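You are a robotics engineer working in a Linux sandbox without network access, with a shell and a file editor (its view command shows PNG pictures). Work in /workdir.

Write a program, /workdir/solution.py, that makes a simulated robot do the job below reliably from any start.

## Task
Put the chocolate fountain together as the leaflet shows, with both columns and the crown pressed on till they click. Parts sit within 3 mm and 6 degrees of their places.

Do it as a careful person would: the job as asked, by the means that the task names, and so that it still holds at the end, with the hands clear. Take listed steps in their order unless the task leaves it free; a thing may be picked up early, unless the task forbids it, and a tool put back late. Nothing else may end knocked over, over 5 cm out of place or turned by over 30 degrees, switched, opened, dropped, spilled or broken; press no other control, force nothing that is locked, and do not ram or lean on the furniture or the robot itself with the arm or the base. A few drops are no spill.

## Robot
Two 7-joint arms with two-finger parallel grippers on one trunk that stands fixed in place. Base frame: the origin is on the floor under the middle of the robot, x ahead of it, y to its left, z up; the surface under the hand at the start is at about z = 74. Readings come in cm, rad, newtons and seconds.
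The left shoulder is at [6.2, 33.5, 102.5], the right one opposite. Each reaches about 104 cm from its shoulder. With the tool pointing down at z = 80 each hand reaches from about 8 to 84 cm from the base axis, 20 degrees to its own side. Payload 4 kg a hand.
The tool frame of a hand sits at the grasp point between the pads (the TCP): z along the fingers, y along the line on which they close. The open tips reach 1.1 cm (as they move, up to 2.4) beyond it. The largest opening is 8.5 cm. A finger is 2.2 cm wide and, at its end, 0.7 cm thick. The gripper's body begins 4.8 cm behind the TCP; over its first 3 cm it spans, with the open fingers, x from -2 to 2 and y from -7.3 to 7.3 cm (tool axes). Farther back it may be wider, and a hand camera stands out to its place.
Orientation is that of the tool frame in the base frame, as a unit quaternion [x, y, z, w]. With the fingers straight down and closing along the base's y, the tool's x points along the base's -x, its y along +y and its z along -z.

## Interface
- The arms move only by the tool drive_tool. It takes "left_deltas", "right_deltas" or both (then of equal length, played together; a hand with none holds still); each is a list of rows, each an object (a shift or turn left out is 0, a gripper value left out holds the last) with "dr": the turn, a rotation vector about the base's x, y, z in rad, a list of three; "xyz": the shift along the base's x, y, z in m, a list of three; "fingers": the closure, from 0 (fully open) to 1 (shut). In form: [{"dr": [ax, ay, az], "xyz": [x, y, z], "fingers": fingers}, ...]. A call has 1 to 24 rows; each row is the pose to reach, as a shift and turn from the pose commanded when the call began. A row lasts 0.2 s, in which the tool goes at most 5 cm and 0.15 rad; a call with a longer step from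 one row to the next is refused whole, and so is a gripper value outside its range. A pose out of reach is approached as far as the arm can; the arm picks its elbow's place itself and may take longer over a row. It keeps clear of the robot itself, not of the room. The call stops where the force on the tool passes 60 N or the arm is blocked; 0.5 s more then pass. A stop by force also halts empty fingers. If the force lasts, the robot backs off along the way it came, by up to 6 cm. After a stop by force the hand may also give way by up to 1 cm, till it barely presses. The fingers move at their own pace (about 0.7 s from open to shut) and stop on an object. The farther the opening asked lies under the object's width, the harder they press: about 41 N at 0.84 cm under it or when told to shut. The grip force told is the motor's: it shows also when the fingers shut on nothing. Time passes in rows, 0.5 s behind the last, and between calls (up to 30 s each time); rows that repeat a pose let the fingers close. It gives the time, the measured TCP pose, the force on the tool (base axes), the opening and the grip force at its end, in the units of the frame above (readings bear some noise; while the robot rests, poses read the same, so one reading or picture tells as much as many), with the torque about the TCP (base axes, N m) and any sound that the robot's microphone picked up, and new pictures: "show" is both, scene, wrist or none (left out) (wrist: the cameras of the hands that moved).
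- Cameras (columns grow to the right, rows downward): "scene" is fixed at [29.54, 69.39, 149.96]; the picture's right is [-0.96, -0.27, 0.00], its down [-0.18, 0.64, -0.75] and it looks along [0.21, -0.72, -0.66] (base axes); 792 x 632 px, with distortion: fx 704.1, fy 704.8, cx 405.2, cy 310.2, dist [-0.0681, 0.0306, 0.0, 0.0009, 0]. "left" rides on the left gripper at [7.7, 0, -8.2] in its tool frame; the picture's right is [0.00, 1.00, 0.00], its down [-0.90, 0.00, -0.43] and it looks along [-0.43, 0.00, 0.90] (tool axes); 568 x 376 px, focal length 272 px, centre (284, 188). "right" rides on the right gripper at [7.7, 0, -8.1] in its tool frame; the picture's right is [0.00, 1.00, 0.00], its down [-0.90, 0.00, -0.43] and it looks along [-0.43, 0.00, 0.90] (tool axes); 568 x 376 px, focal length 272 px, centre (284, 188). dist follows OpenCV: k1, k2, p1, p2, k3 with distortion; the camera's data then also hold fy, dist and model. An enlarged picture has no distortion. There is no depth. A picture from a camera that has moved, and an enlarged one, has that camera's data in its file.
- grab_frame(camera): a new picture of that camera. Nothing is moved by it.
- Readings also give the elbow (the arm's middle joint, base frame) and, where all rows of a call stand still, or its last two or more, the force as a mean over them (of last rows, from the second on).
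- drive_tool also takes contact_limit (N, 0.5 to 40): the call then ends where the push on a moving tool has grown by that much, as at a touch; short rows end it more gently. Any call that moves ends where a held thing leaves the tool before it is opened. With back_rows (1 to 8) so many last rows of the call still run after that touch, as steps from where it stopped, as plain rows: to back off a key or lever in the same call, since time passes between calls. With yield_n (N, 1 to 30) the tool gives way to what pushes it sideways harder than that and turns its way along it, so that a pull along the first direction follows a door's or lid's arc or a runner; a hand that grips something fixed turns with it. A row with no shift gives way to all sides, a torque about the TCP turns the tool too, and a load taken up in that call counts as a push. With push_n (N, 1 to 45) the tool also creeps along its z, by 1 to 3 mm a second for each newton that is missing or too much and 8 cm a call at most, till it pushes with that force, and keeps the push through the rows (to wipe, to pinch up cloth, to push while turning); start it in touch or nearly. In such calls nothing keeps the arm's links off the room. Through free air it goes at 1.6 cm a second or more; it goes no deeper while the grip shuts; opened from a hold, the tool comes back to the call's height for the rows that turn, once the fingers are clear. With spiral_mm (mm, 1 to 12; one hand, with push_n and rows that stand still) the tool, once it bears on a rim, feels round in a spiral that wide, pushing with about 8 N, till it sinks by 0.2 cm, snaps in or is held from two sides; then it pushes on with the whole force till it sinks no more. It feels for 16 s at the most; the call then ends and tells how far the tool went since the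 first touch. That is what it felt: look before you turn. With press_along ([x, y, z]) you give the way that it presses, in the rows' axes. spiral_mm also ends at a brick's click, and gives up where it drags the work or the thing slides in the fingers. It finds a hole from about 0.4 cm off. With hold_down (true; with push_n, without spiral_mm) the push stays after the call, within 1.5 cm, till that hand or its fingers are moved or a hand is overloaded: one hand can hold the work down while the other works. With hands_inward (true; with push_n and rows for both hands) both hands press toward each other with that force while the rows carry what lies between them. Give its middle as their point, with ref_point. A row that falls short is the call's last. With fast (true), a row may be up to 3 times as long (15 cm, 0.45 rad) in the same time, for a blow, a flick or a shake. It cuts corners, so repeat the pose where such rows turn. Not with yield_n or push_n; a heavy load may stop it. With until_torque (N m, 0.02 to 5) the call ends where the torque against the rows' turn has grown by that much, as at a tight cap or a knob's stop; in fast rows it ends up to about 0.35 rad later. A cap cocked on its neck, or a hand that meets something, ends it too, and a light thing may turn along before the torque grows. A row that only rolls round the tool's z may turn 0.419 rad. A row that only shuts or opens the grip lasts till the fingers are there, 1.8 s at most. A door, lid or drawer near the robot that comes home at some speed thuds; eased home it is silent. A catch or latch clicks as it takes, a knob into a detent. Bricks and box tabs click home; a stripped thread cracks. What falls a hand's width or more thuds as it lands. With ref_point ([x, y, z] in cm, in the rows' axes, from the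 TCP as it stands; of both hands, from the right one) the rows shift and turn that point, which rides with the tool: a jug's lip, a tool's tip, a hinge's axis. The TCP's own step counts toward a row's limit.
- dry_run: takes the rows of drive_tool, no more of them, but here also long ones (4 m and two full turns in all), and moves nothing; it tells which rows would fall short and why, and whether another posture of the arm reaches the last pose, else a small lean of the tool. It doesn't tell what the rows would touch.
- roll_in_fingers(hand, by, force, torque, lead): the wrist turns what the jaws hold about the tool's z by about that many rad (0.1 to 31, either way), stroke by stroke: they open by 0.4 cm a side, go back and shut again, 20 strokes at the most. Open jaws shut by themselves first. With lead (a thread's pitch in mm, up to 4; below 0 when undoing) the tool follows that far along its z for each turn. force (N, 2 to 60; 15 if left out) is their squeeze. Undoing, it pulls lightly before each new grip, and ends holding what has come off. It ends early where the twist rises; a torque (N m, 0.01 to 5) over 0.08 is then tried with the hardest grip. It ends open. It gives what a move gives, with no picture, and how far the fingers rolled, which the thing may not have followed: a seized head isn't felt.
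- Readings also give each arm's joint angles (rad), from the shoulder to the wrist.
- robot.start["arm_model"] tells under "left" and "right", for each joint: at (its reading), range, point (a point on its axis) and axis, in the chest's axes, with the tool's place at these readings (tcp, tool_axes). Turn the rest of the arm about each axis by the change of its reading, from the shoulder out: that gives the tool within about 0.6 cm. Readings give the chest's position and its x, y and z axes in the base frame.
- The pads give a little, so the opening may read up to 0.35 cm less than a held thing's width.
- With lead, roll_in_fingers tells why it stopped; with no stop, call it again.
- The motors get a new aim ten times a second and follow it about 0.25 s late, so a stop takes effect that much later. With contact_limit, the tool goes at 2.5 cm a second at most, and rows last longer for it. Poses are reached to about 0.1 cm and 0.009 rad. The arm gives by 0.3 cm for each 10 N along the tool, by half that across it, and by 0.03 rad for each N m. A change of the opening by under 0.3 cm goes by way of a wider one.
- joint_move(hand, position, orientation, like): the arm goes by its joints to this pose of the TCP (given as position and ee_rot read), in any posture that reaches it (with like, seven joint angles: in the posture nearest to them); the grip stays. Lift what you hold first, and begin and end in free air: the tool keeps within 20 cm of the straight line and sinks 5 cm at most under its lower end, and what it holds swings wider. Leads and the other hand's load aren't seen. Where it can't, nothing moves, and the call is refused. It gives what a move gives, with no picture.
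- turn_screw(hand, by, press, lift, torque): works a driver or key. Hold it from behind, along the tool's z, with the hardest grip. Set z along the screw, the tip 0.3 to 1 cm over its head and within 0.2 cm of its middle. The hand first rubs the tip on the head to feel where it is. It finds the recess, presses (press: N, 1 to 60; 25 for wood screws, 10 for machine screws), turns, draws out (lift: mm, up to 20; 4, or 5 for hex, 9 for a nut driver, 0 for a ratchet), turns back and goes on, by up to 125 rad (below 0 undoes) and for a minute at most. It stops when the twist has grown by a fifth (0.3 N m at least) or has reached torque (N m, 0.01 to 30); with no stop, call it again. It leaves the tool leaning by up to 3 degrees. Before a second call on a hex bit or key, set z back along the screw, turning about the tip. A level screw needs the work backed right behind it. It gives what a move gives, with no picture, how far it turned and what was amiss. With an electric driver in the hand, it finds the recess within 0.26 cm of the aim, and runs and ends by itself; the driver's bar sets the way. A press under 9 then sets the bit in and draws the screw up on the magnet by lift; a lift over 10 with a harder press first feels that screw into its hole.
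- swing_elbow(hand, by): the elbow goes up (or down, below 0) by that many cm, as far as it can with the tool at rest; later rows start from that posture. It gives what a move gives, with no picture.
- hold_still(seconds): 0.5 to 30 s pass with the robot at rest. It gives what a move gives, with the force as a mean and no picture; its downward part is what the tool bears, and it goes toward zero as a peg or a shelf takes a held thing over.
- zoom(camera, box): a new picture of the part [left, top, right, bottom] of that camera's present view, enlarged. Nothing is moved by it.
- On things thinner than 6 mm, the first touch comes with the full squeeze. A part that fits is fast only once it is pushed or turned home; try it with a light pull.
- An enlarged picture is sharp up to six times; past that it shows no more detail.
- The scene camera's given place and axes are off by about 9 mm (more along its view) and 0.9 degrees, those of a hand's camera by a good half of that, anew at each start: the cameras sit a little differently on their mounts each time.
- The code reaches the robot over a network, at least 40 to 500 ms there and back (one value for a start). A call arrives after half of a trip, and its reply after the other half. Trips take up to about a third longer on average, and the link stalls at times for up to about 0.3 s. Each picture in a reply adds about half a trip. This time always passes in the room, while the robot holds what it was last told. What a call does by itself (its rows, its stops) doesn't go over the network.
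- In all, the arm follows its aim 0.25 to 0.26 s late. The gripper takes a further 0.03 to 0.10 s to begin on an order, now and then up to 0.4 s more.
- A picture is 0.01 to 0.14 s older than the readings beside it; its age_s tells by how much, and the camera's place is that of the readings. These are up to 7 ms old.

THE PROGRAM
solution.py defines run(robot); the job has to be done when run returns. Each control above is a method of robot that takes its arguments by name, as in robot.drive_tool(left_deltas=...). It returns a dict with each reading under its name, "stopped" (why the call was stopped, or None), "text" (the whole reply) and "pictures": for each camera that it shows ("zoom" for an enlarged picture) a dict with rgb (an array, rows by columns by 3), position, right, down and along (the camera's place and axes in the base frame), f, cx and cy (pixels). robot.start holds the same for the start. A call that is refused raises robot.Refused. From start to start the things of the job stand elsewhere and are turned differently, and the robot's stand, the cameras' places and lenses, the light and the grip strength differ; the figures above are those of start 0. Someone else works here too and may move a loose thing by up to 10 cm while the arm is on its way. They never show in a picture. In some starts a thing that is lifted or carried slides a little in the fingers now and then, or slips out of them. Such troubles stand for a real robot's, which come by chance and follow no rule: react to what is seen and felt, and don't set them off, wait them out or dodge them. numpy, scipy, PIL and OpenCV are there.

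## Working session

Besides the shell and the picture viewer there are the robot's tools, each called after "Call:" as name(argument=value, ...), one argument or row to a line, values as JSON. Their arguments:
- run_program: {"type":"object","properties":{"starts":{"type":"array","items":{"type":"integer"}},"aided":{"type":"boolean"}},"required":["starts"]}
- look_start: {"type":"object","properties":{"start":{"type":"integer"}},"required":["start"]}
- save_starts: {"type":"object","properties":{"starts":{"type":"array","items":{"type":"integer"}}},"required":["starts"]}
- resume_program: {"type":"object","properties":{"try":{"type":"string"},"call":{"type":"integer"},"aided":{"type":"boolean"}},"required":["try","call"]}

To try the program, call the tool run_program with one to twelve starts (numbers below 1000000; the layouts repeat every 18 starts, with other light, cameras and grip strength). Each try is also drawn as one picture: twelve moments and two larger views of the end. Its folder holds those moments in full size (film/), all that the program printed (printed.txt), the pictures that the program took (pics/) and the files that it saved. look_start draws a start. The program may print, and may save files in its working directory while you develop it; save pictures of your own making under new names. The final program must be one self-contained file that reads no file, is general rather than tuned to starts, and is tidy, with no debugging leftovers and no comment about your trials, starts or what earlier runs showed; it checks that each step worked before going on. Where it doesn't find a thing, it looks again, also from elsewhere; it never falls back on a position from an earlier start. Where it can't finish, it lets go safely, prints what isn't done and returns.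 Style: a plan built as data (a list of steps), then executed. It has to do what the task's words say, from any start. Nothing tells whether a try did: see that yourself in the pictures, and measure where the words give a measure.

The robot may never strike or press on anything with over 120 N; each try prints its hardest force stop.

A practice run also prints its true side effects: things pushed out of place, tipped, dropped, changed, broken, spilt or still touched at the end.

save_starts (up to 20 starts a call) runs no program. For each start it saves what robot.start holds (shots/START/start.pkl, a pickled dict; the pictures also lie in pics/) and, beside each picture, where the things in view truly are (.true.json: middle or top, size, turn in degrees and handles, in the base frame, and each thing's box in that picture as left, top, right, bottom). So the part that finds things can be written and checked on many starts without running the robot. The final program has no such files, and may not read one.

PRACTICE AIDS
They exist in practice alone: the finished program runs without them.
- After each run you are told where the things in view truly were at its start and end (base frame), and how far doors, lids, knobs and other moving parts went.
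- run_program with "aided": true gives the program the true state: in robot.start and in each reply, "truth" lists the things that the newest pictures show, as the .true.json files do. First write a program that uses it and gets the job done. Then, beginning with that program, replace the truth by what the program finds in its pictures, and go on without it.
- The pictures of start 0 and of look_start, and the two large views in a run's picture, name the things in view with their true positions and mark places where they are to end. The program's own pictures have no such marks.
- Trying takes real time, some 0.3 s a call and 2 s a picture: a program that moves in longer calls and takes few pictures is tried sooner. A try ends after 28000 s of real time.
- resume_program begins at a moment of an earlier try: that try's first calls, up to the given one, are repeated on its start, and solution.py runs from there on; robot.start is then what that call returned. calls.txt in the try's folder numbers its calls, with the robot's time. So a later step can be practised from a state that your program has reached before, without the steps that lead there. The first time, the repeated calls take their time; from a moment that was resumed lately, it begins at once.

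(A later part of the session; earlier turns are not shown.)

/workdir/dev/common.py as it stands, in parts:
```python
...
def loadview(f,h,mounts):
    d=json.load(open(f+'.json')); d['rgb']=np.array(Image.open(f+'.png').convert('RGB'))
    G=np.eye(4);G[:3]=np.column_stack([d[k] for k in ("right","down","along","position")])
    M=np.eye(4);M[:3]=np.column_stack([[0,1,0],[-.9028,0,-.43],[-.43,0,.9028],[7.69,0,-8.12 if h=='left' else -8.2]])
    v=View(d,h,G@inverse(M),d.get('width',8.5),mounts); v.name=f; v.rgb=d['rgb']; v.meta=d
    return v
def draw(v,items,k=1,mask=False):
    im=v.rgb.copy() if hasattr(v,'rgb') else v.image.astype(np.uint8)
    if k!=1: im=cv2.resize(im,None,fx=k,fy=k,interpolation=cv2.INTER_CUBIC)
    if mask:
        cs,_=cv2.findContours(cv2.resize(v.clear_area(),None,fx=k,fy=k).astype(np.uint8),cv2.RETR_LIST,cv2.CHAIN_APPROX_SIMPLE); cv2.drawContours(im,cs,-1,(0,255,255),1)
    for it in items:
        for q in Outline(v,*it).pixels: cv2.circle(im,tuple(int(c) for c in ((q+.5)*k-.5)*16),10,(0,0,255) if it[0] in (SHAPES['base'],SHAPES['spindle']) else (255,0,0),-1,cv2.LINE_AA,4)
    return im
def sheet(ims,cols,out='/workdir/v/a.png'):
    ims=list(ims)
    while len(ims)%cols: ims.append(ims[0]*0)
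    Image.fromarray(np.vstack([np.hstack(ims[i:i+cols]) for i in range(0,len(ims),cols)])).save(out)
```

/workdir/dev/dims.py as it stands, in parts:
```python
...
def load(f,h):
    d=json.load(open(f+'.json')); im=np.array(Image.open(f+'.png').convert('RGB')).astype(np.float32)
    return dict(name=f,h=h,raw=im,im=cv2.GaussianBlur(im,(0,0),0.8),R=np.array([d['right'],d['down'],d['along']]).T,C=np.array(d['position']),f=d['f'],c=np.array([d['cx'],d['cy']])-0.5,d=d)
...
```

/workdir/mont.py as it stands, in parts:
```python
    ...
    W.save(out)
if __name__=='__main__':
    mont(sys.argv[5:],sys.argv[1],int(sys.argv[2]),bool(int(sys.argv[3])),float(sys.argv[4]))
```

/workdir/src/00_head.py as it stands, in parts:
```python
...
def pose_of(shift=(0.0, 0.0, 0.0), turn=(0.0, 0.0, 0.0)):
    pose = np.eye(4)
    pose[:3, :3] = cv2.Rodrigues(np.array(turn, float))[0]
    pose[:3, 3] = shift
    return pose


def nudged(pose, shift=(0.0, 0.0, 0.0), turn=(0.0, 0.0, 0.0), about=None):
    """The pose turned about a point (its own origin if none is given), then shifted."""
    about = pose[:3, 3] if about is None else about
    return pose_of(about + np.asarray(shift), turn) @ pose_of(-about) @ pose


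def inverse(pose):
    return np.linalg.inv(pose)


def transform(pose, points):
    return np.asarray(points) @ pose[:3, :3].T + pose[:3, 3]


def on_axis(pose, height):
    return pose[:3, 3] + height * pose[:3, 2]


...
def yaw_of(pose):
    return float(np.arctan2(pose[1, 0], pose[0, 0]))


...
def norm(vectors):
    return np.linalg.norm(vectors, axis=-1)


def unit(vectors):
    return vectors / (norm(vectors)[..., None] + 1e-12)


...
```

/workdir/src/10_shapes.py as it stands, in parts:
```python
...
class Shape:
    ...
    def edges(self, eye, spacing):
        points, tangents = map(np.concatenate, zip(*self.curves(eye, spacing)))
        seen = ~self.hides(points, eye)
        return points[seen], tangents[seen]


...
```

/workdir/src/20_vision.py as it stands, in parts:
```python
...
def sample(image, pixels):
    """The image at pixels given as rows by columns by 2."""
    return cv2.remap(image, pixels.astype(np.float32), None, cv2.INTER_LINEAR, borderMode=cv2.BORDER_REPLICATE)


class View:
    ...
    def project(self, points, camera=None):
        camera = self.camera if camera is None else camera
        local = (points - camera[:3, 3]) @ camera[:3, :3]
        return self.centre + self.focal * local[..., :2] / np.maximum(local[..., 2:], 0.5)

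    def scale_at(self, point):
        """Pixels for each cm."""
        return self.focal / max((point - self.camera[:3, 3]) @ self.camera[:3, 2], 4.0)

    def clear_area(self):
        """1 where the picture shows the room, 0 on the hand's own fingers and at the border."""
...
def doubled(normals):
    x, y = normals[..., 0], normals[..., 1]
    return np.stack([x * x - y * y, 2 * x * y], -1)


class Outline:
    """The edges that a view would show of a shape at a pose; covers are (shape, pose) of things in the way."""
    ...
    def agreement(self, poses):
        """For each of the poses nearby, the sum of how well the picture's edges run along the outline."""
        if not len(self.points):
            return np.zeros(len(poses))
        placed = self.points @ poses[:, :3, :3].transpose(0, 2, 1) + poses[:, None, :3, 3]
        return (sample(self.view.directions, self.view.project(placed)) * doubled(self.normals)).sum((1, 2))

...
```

Call:
run_program(
  starts=[0,5,7,9,11,13],
  aided=true,
)

```text
start 0: the program ran to its end; ended at 202 s after 116 calls; force stops 0; side effects: none; picture: runs/006_start0/film.png
truly, at the start (base frame, cm): fountain base middle [65.1, -10.8, 79.1], turned -45.0 degrees; fountain basin middle [65.7, 11.1, 76.0], turned -88.0 degrees; fountain auger middle [48.7, 4.1, 82.7], turned -102.0 degrees; large fountain tier middle [69.5, -32.5, 75.6], turned 89.0 degrees; middle fountain tier middle [54.4, -36.0, 76.0], turned -100.0 degrees; small fountain tier middle [47.7, -18.4, 75.2], turned -130.0 degrees; lower fountain column middle [45.9, 20.4, 78.7], turned -171.0 degrees; upper fountain column middle [52.4, 31.8, 77.9], turned -158.0 degrees; fountain crown middle [74.5, -45.0, 75.3], turned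 79.0 degrees; peg stand middle [48.7, 4.1, 75.4], turned -102.0 degrees; fountain leaflet middle [88.6, -8.0, 87.3], turned -90.0 degrees
truly, at the end (base frame, cm): fountain base middle [65.1, -10.8, 79.1], turned -45.0 degrees; fountain basin middle [65.7, 11.1, 76.0], turned -88.0 degrees; fountain auger middle [48.7, 4.1, 82.7], turned -102.0 degrees; large fountain tier middle [69.5, -32.5, 75.6], turned 89.0 degrees; middle fountain tier middle [54.4, -36.0, 76.0], turned -100.0 degrees; small fountain tier middle [47.7, -18.4, 75.2], turned -130.0 degrees; lower fountain column middle [45.9, 20.4, 78.7], turned -171.0 degrees; upper fountain column middle [52.4, 31.8, 77.9], turned -158.0 degrees; fountain crown middle [74.5, -45.0, 75.3], turned 79.0 degrees; toadstool biscuit middle [58.7, 49.5, 77.9], turned -90.0 degrees; short fir biscuit middle [63.7, 49.5, 78.7], turned -90.0 degrees; wafer roll middle [53.7, 49.5, 76.3], turned -90.0 degrees; pointed fir biscuit middle [68.7, 49.5, 79.5], turned -90.0 degrees; short biscuit rack middle [61.2, 49.5, 75.0], turned -90.0 degrees

start 5: the program ran to its end; ended at 49 s after 20 calls; force stops 0; side effects: none; picture: runs/006_start5/film.png
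truly, at the start (base frame, cm): fountain base middle [65.7, -1.2, 79.1], turned 107.0 degrees; fountain basin middle [81.5, 28.1, 76.0], turned -93.0 degrees; fountain auger middle [65.1, 26.5, 82.7], turned -80.0 degrees; large fountain tier middle [84.9, -14.4, 75.6], turned -95.0 degrees; middle fountain tier middle [67.3, -19.1, 76.0], turned -87.0 degrees; small fountain tier middle [84.5, 3.8, 75.2], turned -129.0 degrees; lower fountain column middle [59.5, 35.3, 78.7], turned 94.0 degrees; upper fountain column middle [74.5, 47.5, 77.9], turned 55.0 degrees; fountain crown middle [70.6, -34.0, 75.3], turned 62.0 degrees; peg stand middle [65.1, 26.5, 75.4], turned -80.0 degrees
truly, at the end (base frame, cm): fountain base middle [65.7, -1.2, 79.1], turned 107.0 degrees; fountain basin middle [81.5, 28.1, 76.0], turned -93.0 degrees; fountain auger middle [65.1, 26.5, 82.7], turned -80.0 degrees; large fountain tier middle [84.9, -14.4, 75.6], turned -95.0 degrees; middle fountain tier middle [67.3, -19.1, 76.0], turned -87.0 degrees; small fountain tier middle [84.5, 3.8, 75.2], turned -129.0 degrees; lower fountain column middle [59.5, 35.3, 78.7], turned 94.0 degrees; upper fountain column middle [74.5, 47.5, 77.9], turned 55.0 degrees; fountain crown middle [70.6, -34.0, 75.3], turned 62.0 degrees; peg stand middle [65.1, 26.5, 75.4], turned -80.0 degrees; wafer roll middle [68.7, 64.5, 76.3], turned -90.0 degrees; toadstool biscuit middle [73.7, 64.5, 77.9], turned -90.0 degrees

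start 7: the program ran to its end; ended at 45 s after 20 calls; force stops 0; side effects: none; picture: runs/006_start7/film.png
truly, at the start (base frame, cm): fountain base middle [47.7, -1.9, 79.1], turned -87.0 degrees; fountain basin middle [52.1, 22.3, 76.0], turned -93.0 degrees; fountain auger middle [31.3, 13.1, 82.7], turned -91.0 degrees; large fountain tier middle [51.9, -22.7, 75.6], turned 87.0 degrees; middle fountain tier middle [35.0, -29.6, 76.0], turned -135.0 degrees; small fountain tier middle [27.6, 2.2, 75.2], turned -138.0 degrees; lower fountain column middle [38.4, 42.4, 78.7], turned 45.0 degrees; upper fountain column middle [34.8, 25.8, 77.9], turned 5.0 degrees; fountain crown middle [66.2, -32.7, 75.3], turned -14.0 degrees; peg stand middle [31.3, 13.1, 75.4], turned -91.0 degrees; fountain leaflet middle [73.1, 2.5, 87.3], turned -90.0 degrees
truly, at the end (base frame, cm): fountain base middle [47.7, -1.9, 79.1], turned -87.0 degrees; fountain basin middle [52.1, 22.3, 76.0], turned -93.0 degrees; fountain auger middle [31.3, 13.1, 82.7], turned -91.0 degrees; large fountain tier middle [51.9, -22.7, 75.6], turned 87.0 degrees; middle fountain tier middle [35.0, -29.6, 76.0], turned -135.0 degrees; small fountain tier middle [27.6, 2.2, 75.2], turned -138.0 degrees; lower fountain column middle [38.4, 42.4, 78.7], turned 45.0 degrees; upper fountain column middle [34.8, 25.8, 77.9], turned 5.0 degrees; fountain crown middle [66.2, -32.7, 75.3], turned -14.0 degrees; pointed fir biscuit middle [53.7, 54.5, 79.5], turned -90.0 degrees; short fir biscuit middle [48.7, 54.5, 78.7], turned -90.0 degrees; toadstool biscuit middle [43.7, 54.5, 77.9], turned -90.0 degrees; short biscuit rack middle [46.2, 54.5, 75.0], turned -90.0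 degrees; fountain leaflet middle [73.1, 2.5, 87.3], turned -90.0 degrees; wafer roll middle [38.7, 54.5, 76.3], turned -90.0 degrees

start 9: the program ran to its end; ended at 51 s after 20 calls; force stops 0; side effects: none; picture: runs/006_start9/film.png
truly, at the start (base frame, cm): fountain base middle [54.8, 3.9, 79.1], turned 77.0 degrees; fountain basin middle [57.7, 29.4, 76.0], turned -168.0 degrees; fountain auger middle [36.8, 5.0, 82.7], turned -88.0 degrees; large fountain tier middle [56.2, -24.3, 75.6], turned -85.0 degrees; middle fountain tier middle [43.9, -40.5, 76.0], turned -7.0 degrees; small fountain tier middle [39.4, -25.6, 75.2], turned 16.0 degrees; lower fountain column middle [37.8, -8.6, 78.7], turned 41.0 degrees; upper fountain column middle [32.5, 24.3, 77.9], turned -43.0 degrees; fountain crown middle [68.4, -38.5, 75.3], turned 60.0 degrees; peg stand middle [36.8, 5.0, 75.4], turned -88.0 degrees; fountain leaflet middle [77.9, -6.0, 87.3], turned -88.0 degrees
truly, at the end (base frame, cm): fountain base middle [54.8, 3.9, 79.1], turned 77.0 degrees; fountain basin middle [57.7, 29.4, 76.0], turned -168.0 degrees; fountain auger middle [36.8, 5.0, 82.7], turned -88.0 degrees; large fountain tier middle [56.2, -24.3, 75.6], turned -85.0 degrees; middle fountain tier middle [43.9, -40.5, 76.0], turned -7.0 degrees; small fountain tier middle [39.4, -25.6, 75.2], turned 16.0 degrees; lower fountain column middle [37.8, -8.6, 78.7], turned 41.0 degrees; upper fountain column middle [32.5, 24.3, 77.9], turned -43.0 degrees; fountain crown middle [68.4, -38.5, 75.3], turned 60.0 degrees; pointed fir biscuit middle [58.7, 54.5, 79.5], turned -90.0 degrees; short fir biscuit middle [53.7, 54.5, 78.7], turned -90.0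 degrees; toadstool biscuit middle [48.7, 54.5, 77.9], turned -90.0 degrees; short biscuit rack middle [51.2, 54.5, 75.0], turned -90.0 degrees; wafer roll middle [43.7, 54.5, 76.3], turned -90.0 degrees; fountain leaflet middle [77.9, -6.0, 87.3], turned -88.0 degrees

start 11: the program ran to its end; ended at 52 s after 20 calls; force stops 0; side effects: none; picture: runs/006_start11/film.png
truly, at the start (base frame, cm): fountain base middle [65.6, 14.4, 79.1], turned 95.0 degrees; fountain basin middle [68.9, 48.3, 76.0], turned 22.0 degrees; fountain auger middle [63.8, 29.3, 82.7], turned -105.0 degrees; large fountain tier middle [61.6, -10.1, 75.6], turned -93.0 degrees; middle fountain tier middle [51.6, -24.6, 76.0], turned -10.0 degrees; small fountain tier middle [48.9, -6.0, 75.2], turned 14.0 degrees; lower fountain column middle [46.7, 14.2, 78.7], turned 148.0 degrees; upper fountain column middle [43.5, 33.1, 77.9], turned -22.0 degrees; fountain crown middle [67.1, -29.1, 75.3], turned -112.0 degrees; peg stand middle [63.8, 29.3, 75.4], turned -105.0 degrees
truly, at the end (base frame, cm): fountain base middle [65.6, 14.4, 79.1], turned 95.0 degrees; fountain basin middle [68.9, 48.3, 76.0], turned 22.0 degrees; fountain auger middle [63.8, 29.3, 82.7], turned -105.0 degrees; large fountain tier middle [61.6, -10.1, 75.6], turned -93.0 degrees; middle fountain tier middle [51.6, -24.6, 76.0], turned -10.0 degrees; small fountain tier middle [48.9, -6.0, 75.2], turned 14.0 degrees; lower fountain column middle [46.7, 14.2, 78.7], turned 148.0 degrees; upper fountain column middle [43.5, 33.1, 77.9], turned -22.0 degrees; fountain crown middle [67.1, -29.1, 75.3], turned -112.0 degrees; peg stand middle [63.8, 29.3, 75.4], turned -105.0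 degrees; toadstool lock pin middle [59.8, -62.1, 77.0], turned -90.0 degrees; pin block middle [59.8, -62.1, 75.7], turned -90.0 degrees

start 13: the program ran to its end; ended at 46 s after 20 calls; force stops 0; side effects: none; picture: runs/006_start13/film.png
truly, at the start (base frame, cm): fountain base middle [40.6, -2.3, 79.1], turned 89.0 degrees; fountain basin middle [52.0, 17.3, 76.0], turned 1.0 degrees; fountain auger middle [33.1, 15.3, 82.7], turned -75.0 degrees; large fountain tier middle [55.0, -19.5, 75.6], turned -86.0 degrees; middle fountain tier middle [34.5, -35.1, 76.0], turned 100.0 degrees; small fountain tier middle [39.2, -20.4, 75.2], turned 28.0 degrees; lower fountain column middle [33.7, 26.3, 78.7], turned 164.0 degrees; upper fountain column middle [44.2, 32.2, 77.9], turned -46.0 degrees; fountain crown middle [71.3, -33.0, 75.3], turned 114.0 degrees; peg stand middle [33.1, 15.3, 75.4], turned -75.0 degrees; fountain leaflet middle [73.6, -3.0, 87.3], turned -90.0 degrees
truly, at the end (base frame, cm): fountain base middle [40.6, -2.3, 79.1], turned 89.0 degrees; fountain basin middle [52.0, 17.3, 76.0], turned 1.0 degrees; fountain auger middle [33.1, 15.3, 82.7], turned -75.0 degrees; large fountain tier middle [55.0, -19.5, 75.6], turned -86.0 degrees; middle fountain tier middle [34.5, -35.1, 76.0], turned 100.0 degrees; small fountain tier middle [39.2, -20.4, 75.2], turned 28.0 degrees; lower fountain column middle [33.7, 26.3, 78.7], turned 164.0 degrees; upper fountain column middle [44.2, 32.2, 77.9], turned -46.0 degrees; fountain crown middle [71.3, -33.0, 75.3], turned 114.0 degrees; pointed fir biscuit middle [53.7, 54.5, 79.5], turned -90.0 degrees; short fir biscuit middle [48.7, 54.5, 78.7], turned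 -90.0 degrees; toadstool biscuit middle [43.7, 54.5, 77.9], turned -90.0 degrees; short biscuit rack middle [46.2, 54.5, 75.0], turned -90.0 degrees; fountain leaflet middle [73.6, -3.0, 87.3], turned -90.0 degrees; wafer roll middle [38.7, 54.5, 76.3], turned -90.0 degrees
```

```bash
cd /workdir; cat runs/006_start13/log.txt; cat > src/25_fit.py <<'EOF'
@dataclass
class Sighting:
    """A fitted pose; of the outline's points that were in view, so many lay on an edge."""
    pose: np.ndarray
    matched: int
    in_view: int

    @property
    def share(self):
        return self.matched / (self.in_view + 8)

    @property
    def evidence(self):
        return self.matched - 0.4 * self.in_view


def grid(reach, step):
    steps = np.arange(-np.ceil(reach / step), np.ceil(reach / step) + 1) * step
    return np.stack(np.meshgrid(steps, steps), -1).reshape(-1, 2)


def snap(views, shape, pose, reach, covers=()):
    """The pose, shifted level by up to reach to where the outline agrees best with the pictures."""
    scale = max(view.scale_at(on_axis(pose, shape.height)) for view in views)
    shifts = grid(reach, 1.2 / scale)
    poses = np.tile(pose, (len(shifts), 1, 1))
    poses[:, :2, 3] += shifts
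    scores = sum(Outline(view, shape, pose, covers, gap=5.0).agreement(poses) for view in views)
    return poses[np.argmax(scores - 1e-3 * norm(shifts))]


def judge(views, shape, pose, covers=()):
    matched = in_view = 0
    for view in views:
        outline = Outline(view, shape, pose, covers)
        points, found, _ = outline.matches(1.5)
        tolerance = max(0.8, 0.025 * view.scale_at(on_axis(pose, shape.height)))
        matched += int((norm(view.project(transform(pose, points)) - found) < tolerance).sum())
        in_view += len(outline.points)
    return Sighting(pose, matched, in_view)


def fit(views, shape, guess, slack, covers=(), frame=None, reaches=(3.0, 2.0, 1.5)):
    """Fits the outline to the edges.  slack: how far the guess may be off along and about the frame's axes."""
    frame = pose_of(on_axis(guess, shape.height / 2)) if frame is None else frame
    motions = np.diag(slack)[np.array(slack) > 0]
    in_frame = inverse(frame) @ guess

    def placed(amounts):
        motion = amounts @ motions
        return frame @ pose_of(motion[:3], motion[3:]) @ in_frame

    def misses(amounts):
        pose = placed(amounts)
        return np.concatenate([((view.project(transform(pose, points)) - found) * normals).sum(1)
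                               for view, (points, found, normals) in zip(views, matches)])

    amounts, identity = np.zeros(len(motions)), np.eye(len(motions))
    for reach in reaches:
        matches = [Outline(view, shape, placed(amounts), covers).matches(reach) for view in views]
        for _ in range(4):
            miss = misses(amounts)
            slopes = np.array([misses(amounts + 1e-3 * step) - miss for step in identity]) / 1e-3
            weighted = slopes / (1 + (miss / (0.4 * reach)) ** 2) ** 2
            amounts = amounts - np.linalg.solve(weighted @ slopes.T + identity, weighted @ miss + amounts)
    return judge(views, shape, placed(amounts), covers)


class TableMap:
    """A grid over the work area, on which the rims of upright parts are looked for."""

    CORNER, CELL, CELLS = np.array([12.0, -66.0]), 0.2, (440, 680)

    def __init__(self, view, level):
        self.view, self.level = view, level
        self.places = self.CORNER + self.CELL * np.stack(np.indices(self.CELLS), -1)
        self.clear = view.clear_area()

    def _rim_scores(self, radius, height):
        pixels = self.view.project(np.dstack([self.places, np.full(self.CELLS, self.level + height)]))
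        flat = sample(self.view.image, pixels)
        along_x, along_y = (cv2.Sobel(flat, -1, *order) / 8 for order in ((0, 1), (1, 0)))
        xx, yy, xy = (np.einsum("ijk,ijk->ij", a, b) for a, b in
                      ((along_x, along_x), (along_y, along_y), (along_x, along_y)))
        weight = sample(self.clear, pixels) / (xx + yy + (3.5 * self.view.grain) ** 2)
        steps = np.arange(-int(radius / self.CELL) - 2, int(radius / self.CELL) + 3)
        offsets = np.stack(np.meshgrid(steps, steps, indexing="ij"), -1)
        band = np.maximum(1 - np.abs(norm(offsets) - radius / self.CELL), 0)
        kernel = doubled(unit(offsets)) * (band / band.sum())[..., None]
        return sum(cv2.filter2D(field * weight, -1, kernel[..., index], borderType=cv2.BORDER_CONSTANT)
                   for index, field in enumerate((xx - yy, 2 * xy)))

    def candidates(self, rims, count):
        """The places where circles of these (radius, height) show best."""
        scores = np.mean([cv2.dilate(self._rim_scores(*rim), np.ones((2, 2))) for rim in rims], 0)
        for _ in range(count):
            cell = np.unravel_index(scores.argmax(), scores.shape)
            if scores[cell] > 0.15:
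                yield pose_of([*self.places[cell], self.level])
            scores[norm(self.places - self.places[cell]) < 2.5] = 0


RIMS = {
    "base": ((6.85, 6.6), (7.2, 0.6)),
    "stand": ((3.45, 1.35),),
    "basin": ((8.75, 4.0), (8.38, 4.0), (6.7, 0.6)),
    "lower column": ((1.7, 9.5), (1.38, 9.5), (2.15, 5.2)),
    "upper column": ((1.7, 7.85), (1.38, 7.85), (2.15, 1.85)),
    "large tier": ((6.2, 0.0), (2.15, 3.2), (1.8, 3.2)),
    "middle tier": ((4.9, 0.0), (3.96, 1.1), (2.15, 4.0), (1.8, 4.0)),
    "small tier": ((3.7, 0.0), (3.24, 0.9), (2.15, 2.5), (1.8, 2.5)),
    "crown": ((2.8, 2.6), (2.5, 2.6), (1.4, 1.5)),
}


def spot(view, name, level, depth_slack, count=4):
    """Sightings of an upright part anywhere in a view."""
    shape = SHAPES[name]
    sightings = [fit([view], shape, snap([view], shape, guess, 0.4), (0.5, 0.5, depth_slack, 0, 0, 0),
                     reaches=(2.0, 1.5))
                 for guess in TableMap(view, level).candidates(RIMS[name], count)]
    return [sighting for sighting in sightings if sighting.evidence > 0]


def identify(views, names, level, depth_slack):
    """For each part, the (view, sighting) pairs at the place where the views agree best that it stands."""
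    claims = []
    for name in names:
        seen = [(view, sighting) for view in views for sighting in spot(view, name, level, depth_slack)]
        for _, leader in seen:
            group = [pair for pair in seen if norm(pair[1].pose[:2, 3] - leader.pose[:2, 3]) < 3.0]
            strength = sum(sighting.evidence / np.sqrt(sighting.in_view) for _, sighting in group)
            claims.append((strength, name, leader.pose[:2, 3], group))
    found, taken = {}, []
    for strength, name, place, group in sorted(claims, key=lambda claim: -claim[0]):
        radius = SHAPES[name].radius
        if name not in found and all(norm(place - other) > 0.8 * (radius + size) for other, size in taken):
            found[name] = group
            taken.append((place, radius))
    return found


def calibrate(views, groups, mounts, level):
    """Adjusts the cameras' mounts, the table's level and the parts' places till all views agree."""
    names = list(groups)
    places = [np.median([sighting.pose[:2, 3] for _, sighting in groups[name]], 0) for name in names]
    first = np.concatenate([np.zeros(12), [level], *places])
    slack = np.concatenate([[1.0] * 3, [0.02] * 3] * 2 + [[0.3], [3.0] * 2 * len(names)])

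    def adopt(values):
        mounts.update({hand: pose_of(*mount) for hand, mount in zip(HANDS, values[:12].reshape(2, 2, 3))})
        return {name: pose_of([*place, values[12]]) for name, place in zip(names, values[13:].reshape(-1, 2))}

    def misses(values, matches):
        poses = adopt(values)
        return np.concatenate([(values - first) / slack * 0.3] + [
            ((view.project(transform(poses[name], points)) - found) * normals).sum(1)
            for name, view, (points, found, normals) in matches])

    def solved(values, matches, spread):
        return least_squares(misses, values, x_scale=slack, loss="cauchy", f_scale=spread, args=(matches,),
                             max_nfev=25).x

    matches = [(name, view, Outline(view, SHAPES[name], sighting.pose, gap=8.0).matches(1.5))
               for name in names for view, sighting in groups[name]]
    values = solved(solved(first, matches, 6.0), matches, 1.0)
    for reach in (2.0, 1.5):
        poses = adopt(values)
        values = solved(values, [(name, view, Outline(view, SHAPES[name], poses[name]).matches(reach))
                                 for name in names for view in views], 0.4)
    return adopt(values), values[12]


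EOF
cat >> dev/common.py <<'EOF'
TN={'base':'fountain base','stand':'peg stand','basin':'fountain basin','auger':'fountain auger','lower column':'lower fountain column','upper column':'upper fountain column','large tier':'large fountain tier','middle tier':'middle fountain tier','small tier':'small fountain tier','crown':'fountain crown'}
def mvec(m): return np.r_[m[:3,3],Rotation.from_matrix(m[:3,:3]).as_rotvec()*100]
EOF
cat > dev/t2.py <<'EOF'
exec(open('/workdir/dev/common.py').read())
import time
for R in sys.argv[1:]:
    t0=time.time()
    mounts={h:np.eye(4) for h in HANDS}
    V=[loadview(f'{R}/s_{h}{k}',h,mounts) for h in HANDS for k in range(5)]
    T=json.load(open(R+'/truth.json'))
    G=identify(V,list(RIMS),74,1.0); t1=time.time()
    P,lev=calibrate(V,G,mounts,74)
    print(R,'t',round(t1-t0),round(time.time()-t1),'level',lev.round(3),mvec(mounts['left']),mvec(mounts['right']),'grain',V[0].grain,V[5].grain)
    print('  ',*[f"{n[:7]} {len(G[n])} {(P[n][:2,3]-T[TN[n]]['centre'][:2]).round(2)} {judge(V,SHAPES[n],P[n]).share:.2f};" for n in P])
    pickle.dump((mounts,P,lev),open(R+'/cal.pkl','wb'))
sheet([draw(v,[(SHAPES[n],P[n]) for n in P],mask=True) for v in V[:3]+V[7:]],3)
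EOF
python3 dev/t2.py runs/006_start{0,5,7,9,11,13}
```

```text
left 0 [-0.023, -0.094, -0.117, 1.885, 0.063, 0.749, -0.131] [1.81, 33.3, 144.56]
right 0 [0.03, -0.094, -0.073, 1.885, 0.08, 0.752, -0.143] [1.89, -33.54, 144.27]
left 1 [0.162, 0.103, -0.464, 1.798, 0.628, 1.18, -1.545] [9.86, 32.71, 144.63]
right 1 [0.201, 0.094, -0.419, 1.806, 0.625, 1.171, -1.552] [9.68, -33.13, 144.42]
left 2 [-0.012, 0.115, -0.421, 2.227, 2.302, 0.267, -2.4] [10.6, 33.68, 144.32]
right 2 [0.026, 0.106, -0.377, 2.224, 2.299, 0.251, -2.388] [10.35, -33.65, 144.32]
left 3 [-0.281, 0.901, -1.497, 1.127, 1.038, 1.614, -0.569] [36.87, 43.32, 129.22]
right 3 [-0.279, 0.878, -1.447, 1.133, 0.997, 1.581, -0.564] [36.59, -42.92, 130.0]
left 4 [-1.042, 1.243, -2.033, 1.546, 1.058, 1.283, 0.22] [24.64, 68.12, 116.68]
right 4 [-1.056, 1.213, -1.99, 1.534, 1.004, 1.246, 0.26] [23.83, -67.8, 118.02]
runs/006_start0 t 17 3 level 73.995 [ 0.275 -0.103  0.625  0.04  -0.744 -1.317] [ 0.047  0.06   1.362 -0.011  0.501  0.235] grain 2.660954713821411 2.7145938873291016
   base 9 [0.12 0.03] 0.41; middle  5 [-0.07 -0.06] 0.90; small t 5 [-0.07 -0.01] 0.87; stand 6 [-0.06 -0.02] 0.91; upper c 4 [-0.09  0.02] 0.81; large t 4 [-0.03  0.04] 0.91; crown 4 [ 0.01 -0.03] 0.78; basin 9 [0.   0.02] 0.55; lower c 3 [ 0.   -0.04] 0.78;
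runs/006_start5 t 16 3 level 73.922 [-0.271 -0.233  0.723 -0.153 -0.219  0.201] [-0.004 -0.493 -0.246 -0.617 -0.076 -0.694] grain 2.4987094402313232 2.0517022609710693
   middle  8 [-0.01 -0.06] 0.84; base 10 [-0.48 -0.29] 0.39; large t 6 [-0.02  0.02] 0.83; small t 7 [-0.08 -0.01] 0.76; stand 7 [-0.08 -0.11] 0.82; crown 5 [-0.   -0.07] 0.75; lower c 3 [-0.01 -0.05] 0.73; basin 6 [-0.06 -0.01] 0.53; upper c 3 [-0.08 -0.06] 0.67;
runs/006_start7 t 16 3 level 74.065 [ 0.032  0.427  0.904 -0.447  0.327  0.086] [-0.114  0.356  1.108  0.955 -1.053  0.016] grain 1.8081345558166504 1.5617790222167969
   base 6 [0.14 0.01] 0.46; large t 5 [-0.01  0.01] 0.85; crown 4 [-0.02 -0.01] 0.85; middle  3 [0.04 0.  ] 0.92; stand 5 [-0.09 -0.1 ] 0.82; upper c 3 [-0.15  0.03] 0.85; basin 8 [-0.02 -0.19] 0.45; lower c 2 [-0.09  0.06] 0.80; small t 2 [ 39.58 -10.93] 0.23;
runs/006_start9 t 17 2 level 73.988 [ 0.133  0.301 -0.584 -0.06   0.535 -0.71 ] [-0.037  0.342  0.202 -1.075 -1.122  0.02 ] grain 1.9184902906417847 1.6726210117340088
   large t 7 [ 0.01 -0.06] 0.89; small t 4 [-0.01  0.05] 0.87; base 6 [-0.22 -0.11] 0.43; basin 7 [ 0.04 -0.03] 0.56; crown 4 [ 0.03 -0.04] 0.83; stand 4 [0.03 0.05] 0.90; middle  2 [-0.07 -0.05] 0.93; upper c 3 [0.   0.02] 0.78; lower c 1 [0.04 0.08] 0.77;
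runs/006_start11 t 17 2 level 73.993 [ 0.246 -0.514 -0.936  0.036  0.008  0.083] [-0.296 -0.013 -0.302  0.051 -0.375 -0.526] grain 1.838234305381775 1.693017601966858
   large t 9 [0.03 0.04] 0.91; small t 6 [ 0.02 -0.05] 0.81; middle  6 [ 0.01 -0.01] 0.84; stand 6 [-0.05 -0.05] 0.76; lower c 5 [ 0.04 -0.03] 0.79; upper c 4 [ 0.05 -0.04] 0.84; basin 5 [-0.07 -0.04] 0.58; crown 6 [-0.   -0.04] 0.73; base 8 [-0.16  0.04] 0.37;
runs/006_start13 t 16 2 level 73.865 [ 0.486 -0.346 -0.275  0.507  0.248 -0.578] [-0.606 -0.092 -0.2   -0.487  0.269 -0.879] grain 1.5857648849487305 1.781799077987671
   large t 7 [0.05 0.  ] 0.84; small t 5 [ 0.05 -0.01] 0.79; middle  3 [ 0.09 -0.06] 0.90; crown 4 [0.11 0.02] 0.71; stand 5 [0.07 0.03] 0.83; basin 7 [-0.02 -0.  ] 0.46; base 3 [-0.37  0.1 ] 0.42; upper c 4 [-0.07  0.13] 0.62; lower c 1 [-0.  0.] 0.70;
```

View /workdir/v/a.png

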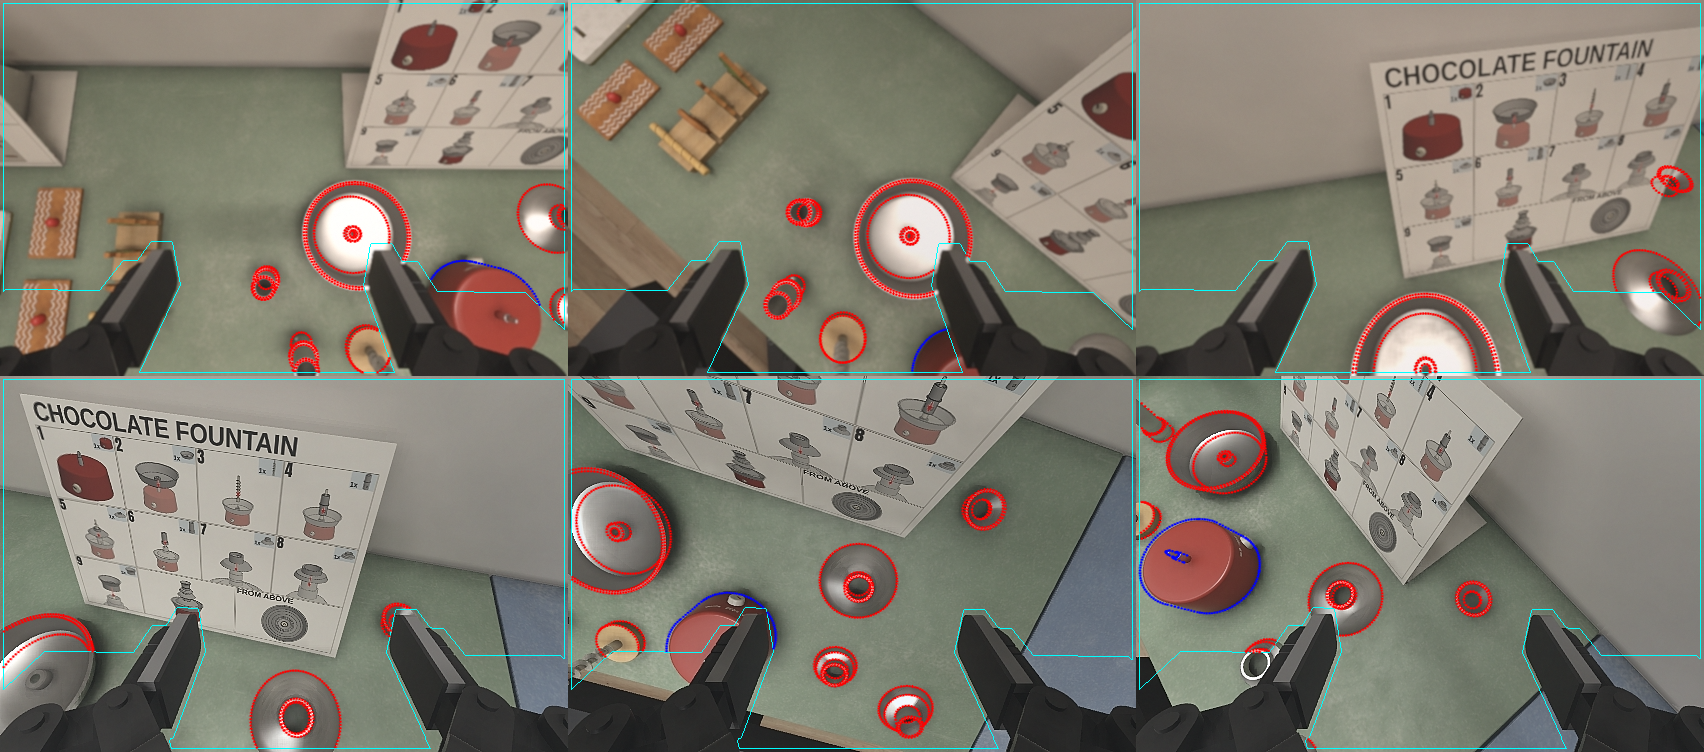

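```bash
cd /workdir; cat > dev/t3.py <<'EOF'
exec(open('/workdir/dev/common.py').read())
R='runs/006_start0'
mounts,P,lev=pickle.load(open(R+'/cal.pkl','rb'))
P['spindle']=pose_of([65.1,-10.8,74],[0,0,-np.pi/4]); P['base']=P['spindle'].copy(); P['auger']=nudged(P['stand'],[0,0,1.4],[0,0,np.radians(-102)])
VV={}
for n in P:
    k=n.replace(' ',''); k={'stand':'auger'}.get(k,k)
    VV[n]=[loadview(f[:-4],f.split('_')[2],mounts) for f in sorted(glob.glob(f'{R}/d_*_{k}_*.png'))]
    h=VV[n][0].hand if n not in('base','spindle') else 'right'
    VV[n]+=[loadview(f'runs/003_start0/{q}',h,mounts) for q in ({'spindle':['base0','base1'],'base':['base0w','base1w'],'auger':['auger0','auger1','auger2','auger3']}.get(k,[k+'0',k+'1']))]
P['spindle']=fit(VV['spindle'],SHAPES['spindle'],snap(VV['spindle'],SHAPES['spindle'],P['spindle'],.2),(.1,.1,0,0,0,.02)).pose; print(P['spindle'][:3,3],np.degrees(yaw_of(P['spindle'])))
P['base']=P['spindle'].copy()
for n in P: P[n][2,3]=74+1.4*(n=='auger')
def weights(S,pts):
    q=np.c_[np.hypot(pts[:,0],pts[:,1]),pts[:,2]]; a=S.profile; d=np.roll(a,-1,0)-a
    t=np.clip(((q[:,None]-a)*d).sum(2)/(d*d).sum(1),0,1); D=norm(q[:,None]-a-t[...,None]*d); i=D.argmin(1); r=np.arange(len(q))
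    W=np.zeros((len(q),len(a))); W[r,i]=1-t[r,i]; W[r,(i+1)%len(a)]+=t[r,i]; W[D[r,i]>1e-4]=0
    return W
if __name__=='__main__':
  prof0={n:SHAPES[n].profile.copy() for n in P}
  for it in range(6):
    for n in P:
        S=SHAPES[n]; A=[];b=[]
        for v in VV[n]:
            pts,f,nr=Outline(v,S,P[n]).matches(4 if it<2 and n in('base','basin','spindle') else 2)
            if not len(pts): continue
            u=v.project(transform(P[n],pts)); rad=unit(pts*[1,1,0]); W=weights(S,pts)
            jr=((v.project(transform(P[n],pts+.01*rad))-u)*nr).sum(1)*100; jz=((v.project(transform(P[n],pts+.01*UP))-u)*nr).sum(1)*100
            A.append(np.dstack([W*jr[:,None],W*jz[:,None]]).reshape(len(pts),-1)); b.append(((f-u)*nr).sum(1))
        A=np.vstack(A);b=np.concatenate(b);x=np.zeros(A.shape[1]); d0=(S.profile-prof0[n]).ravel()
        for _ in range(8):
            w=1/(1+((A@x-b)/(1.5 if it<2 else .6))**2); x=np.linalg.solve(A.T@(A*w[:,None])+np.eye(len(x))*100,A.T@(w*b)-100*d0)
        SHAPES[n]=type(S)(np.c_[np.maximum(S.profile+x.reshape(-1,2),[0,-.05]),S.sharp])
    names=[n for n in P if n not in('base','auger')]
    M=[(i,v,Outline(v,SHAPES[n],P[n]).matches(2)) for i,n in enumerate(names) for v in VV[n]]
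    m0=dict(mounts)
    def res(x):
        for j,h in enumerate(HANDS): mounts[h]=m0[h]@pose_of(x[6*j:6*j+3],x[6*j+3:6*j+6]/30)
        return np.concatenate([((v.project(transform(P[names[i]],p)+[*x[12+2*i:14+2*i],0])-f)*nr).sum(1) for i,v,(p,f,nr) in M])
    x=least_squares(res,np.zeros(12+2*len(names)),loss='cauchy',f_scale=.5,diff_step=None).x; r=res(x)
    for i,n in enumerate(names): P[n][:2,3]+=x[12+2*i:14+2*i]
    P['base']=P['spindle'].copy(); P['auger'][:2,3]=P['stand'][:2,3]
    print(it,np.median(abs(r)),mvec(mounts['left']),mvec(mounts['right']))
  for n in P: print(n,P[n][:2,3],f'{judge(VV[n],SHAPES[n],P[n]).share:.2f}',' '.join(f'({a:.2f},{b:.2f})' for a,b in SHAPES[n].profile))
  pickle.dump((mounts,P,74),open(R+'/cal.pkl','wb'))
  sheet([draw(v,[(SHAPES[n],P[n])])[:,64:-64] for n,i in (('base',2),('base',4),('spindle',1),('spindle',5),('basin',3),('basin',5),('large tier',5),('crown',5),('auger',1),('auger',3),('lower column',1),('upper column',3)) for v in [VV[n][i]]],4)
EOF
python3 dev/t3.py
```

```text
[ 65.201 -10.636  74.   ] -44.47393139112529
0 0.39780304374076997 [ 0.26  -0.162  0.643 -0.165 -0.726 -0.971] [0.024 0.158 1.358 0.216 0.632 0.355]
1 0.3218084309831011 [ 0.243 -0.178  0.665 -0.196 -0.682 -0.971] [0.019 0.184 1.347 0.239 0.671 0.35 ]
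2 0.2676803675738426 [ 0.236 -0.182  0.682 -0.189 -0.661 -1.005] [0.02  0.174 1.334 0.182 0.672 0.34 ]
3 0.24204535814156258 [ 0.232 -0.182  0.695 -0.176 -0.654 -1.016] [0.021 0.167 1.326 0.149 0.667 0.372]
4 0.23279038188611204 [ 0.229 -0.179  0.706 -0.156 -0.651 -1.015] [0.022 0.162 1.323 0.131 0.662 0.395]
5 0.22710738598840688 [ 0.232 -0.173  0.715 -0.13  -0.668 -0.997] [0.023 0.159 1.322 0.119 0.656 0.41 ]
base [ 65.221 -10.627] 0.84 (0.00,-0.00) (6.90,-0.05) (7.16,0.58) (7.10,0.89) (6.61,6.57) (6.52,6.82) (6.44,6.85) (0.60,7.00) (0.55,8.75) (0.54,8.86) (0.37,8.91) (0.38,9.90) (0.10,10.26) (0.00,10.30)
middle tier [ 54.332 -36.046] 0.96 (4.60,-0.00) (4.90,0.00) (3.97,1.10) (2.15,1.62) (2.16,4.00) (1.80,4.00) (1.83,1.28) (3.85,0.80)
small tier [ 47.636 -18.431] 0.97 (3.45,-0.00) (3.70,0.03) (3.24,0.91) (2.15,1.33) (2.16,2.52) (1.80,2.52) (1.83,1.01) (3.10,0.60)
stand [48.628  4.068] 0.87 (0.00,0.00) (3.41,-0.01) (3.47,0.07) (3.45,1.25) (3.45,1.33) (0.00,1.40)
upper column [52.382 31.829] 0.81 (1.79,-0.00) (2.09,-0.05) (2.15,1.87) (1.73,1.86) (1.74,7.40) (1.63,7.85) (1.40,7.85) (1.41,1.53) (1.80,1.50)
large tier [ 69.457 -32.475] 0.93 (5.90,0.00) (6.20,0.03) (4.73,1.26) (2.13,1.82) (2.15,3.23) (1.80,3.23) (1.82,1.58) (4.60,0.90)
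crown [ 74.511 -45.033] 0.91 (1.77,-0.01) (2.15,0.03) (2.14,1.71) (2.80,2.63) (2.49,2.63) (1.41,1.53) (1.41,1.23) (1.80,1.20)
basin [65.715 11.107] 0.79 (0.81,0.01) (6.97,0.30) (8.87,3.96) (8.35,3.97) (6.74,0.57) (1.34,0.39) (1.35,1.62) (1.19,1.77) (0.64,1.78)
lower column [45.923 20.372] 0.90 (1.40,0.04) (1.74,0.04) (1.74,4.90) (2.13,4.91) (2.14,5.23) (1.73,5.23) (1.74,9.03) (1.63,9.50) (1.39,9.50)
spindle [ 65.221 -10.627] 0.64 (0.00,7.00) (0.58,7.00) (0.57,8.83) (0.47,8.91) (0.00,8.90)
auger [48.628  4.068] 0.52 (0.00,0.00) (0.79,0.05) (0.80,1.79) (0.43,2.30) (0.42,14.46) (0.33,14.57) (0.00,14.60)
```

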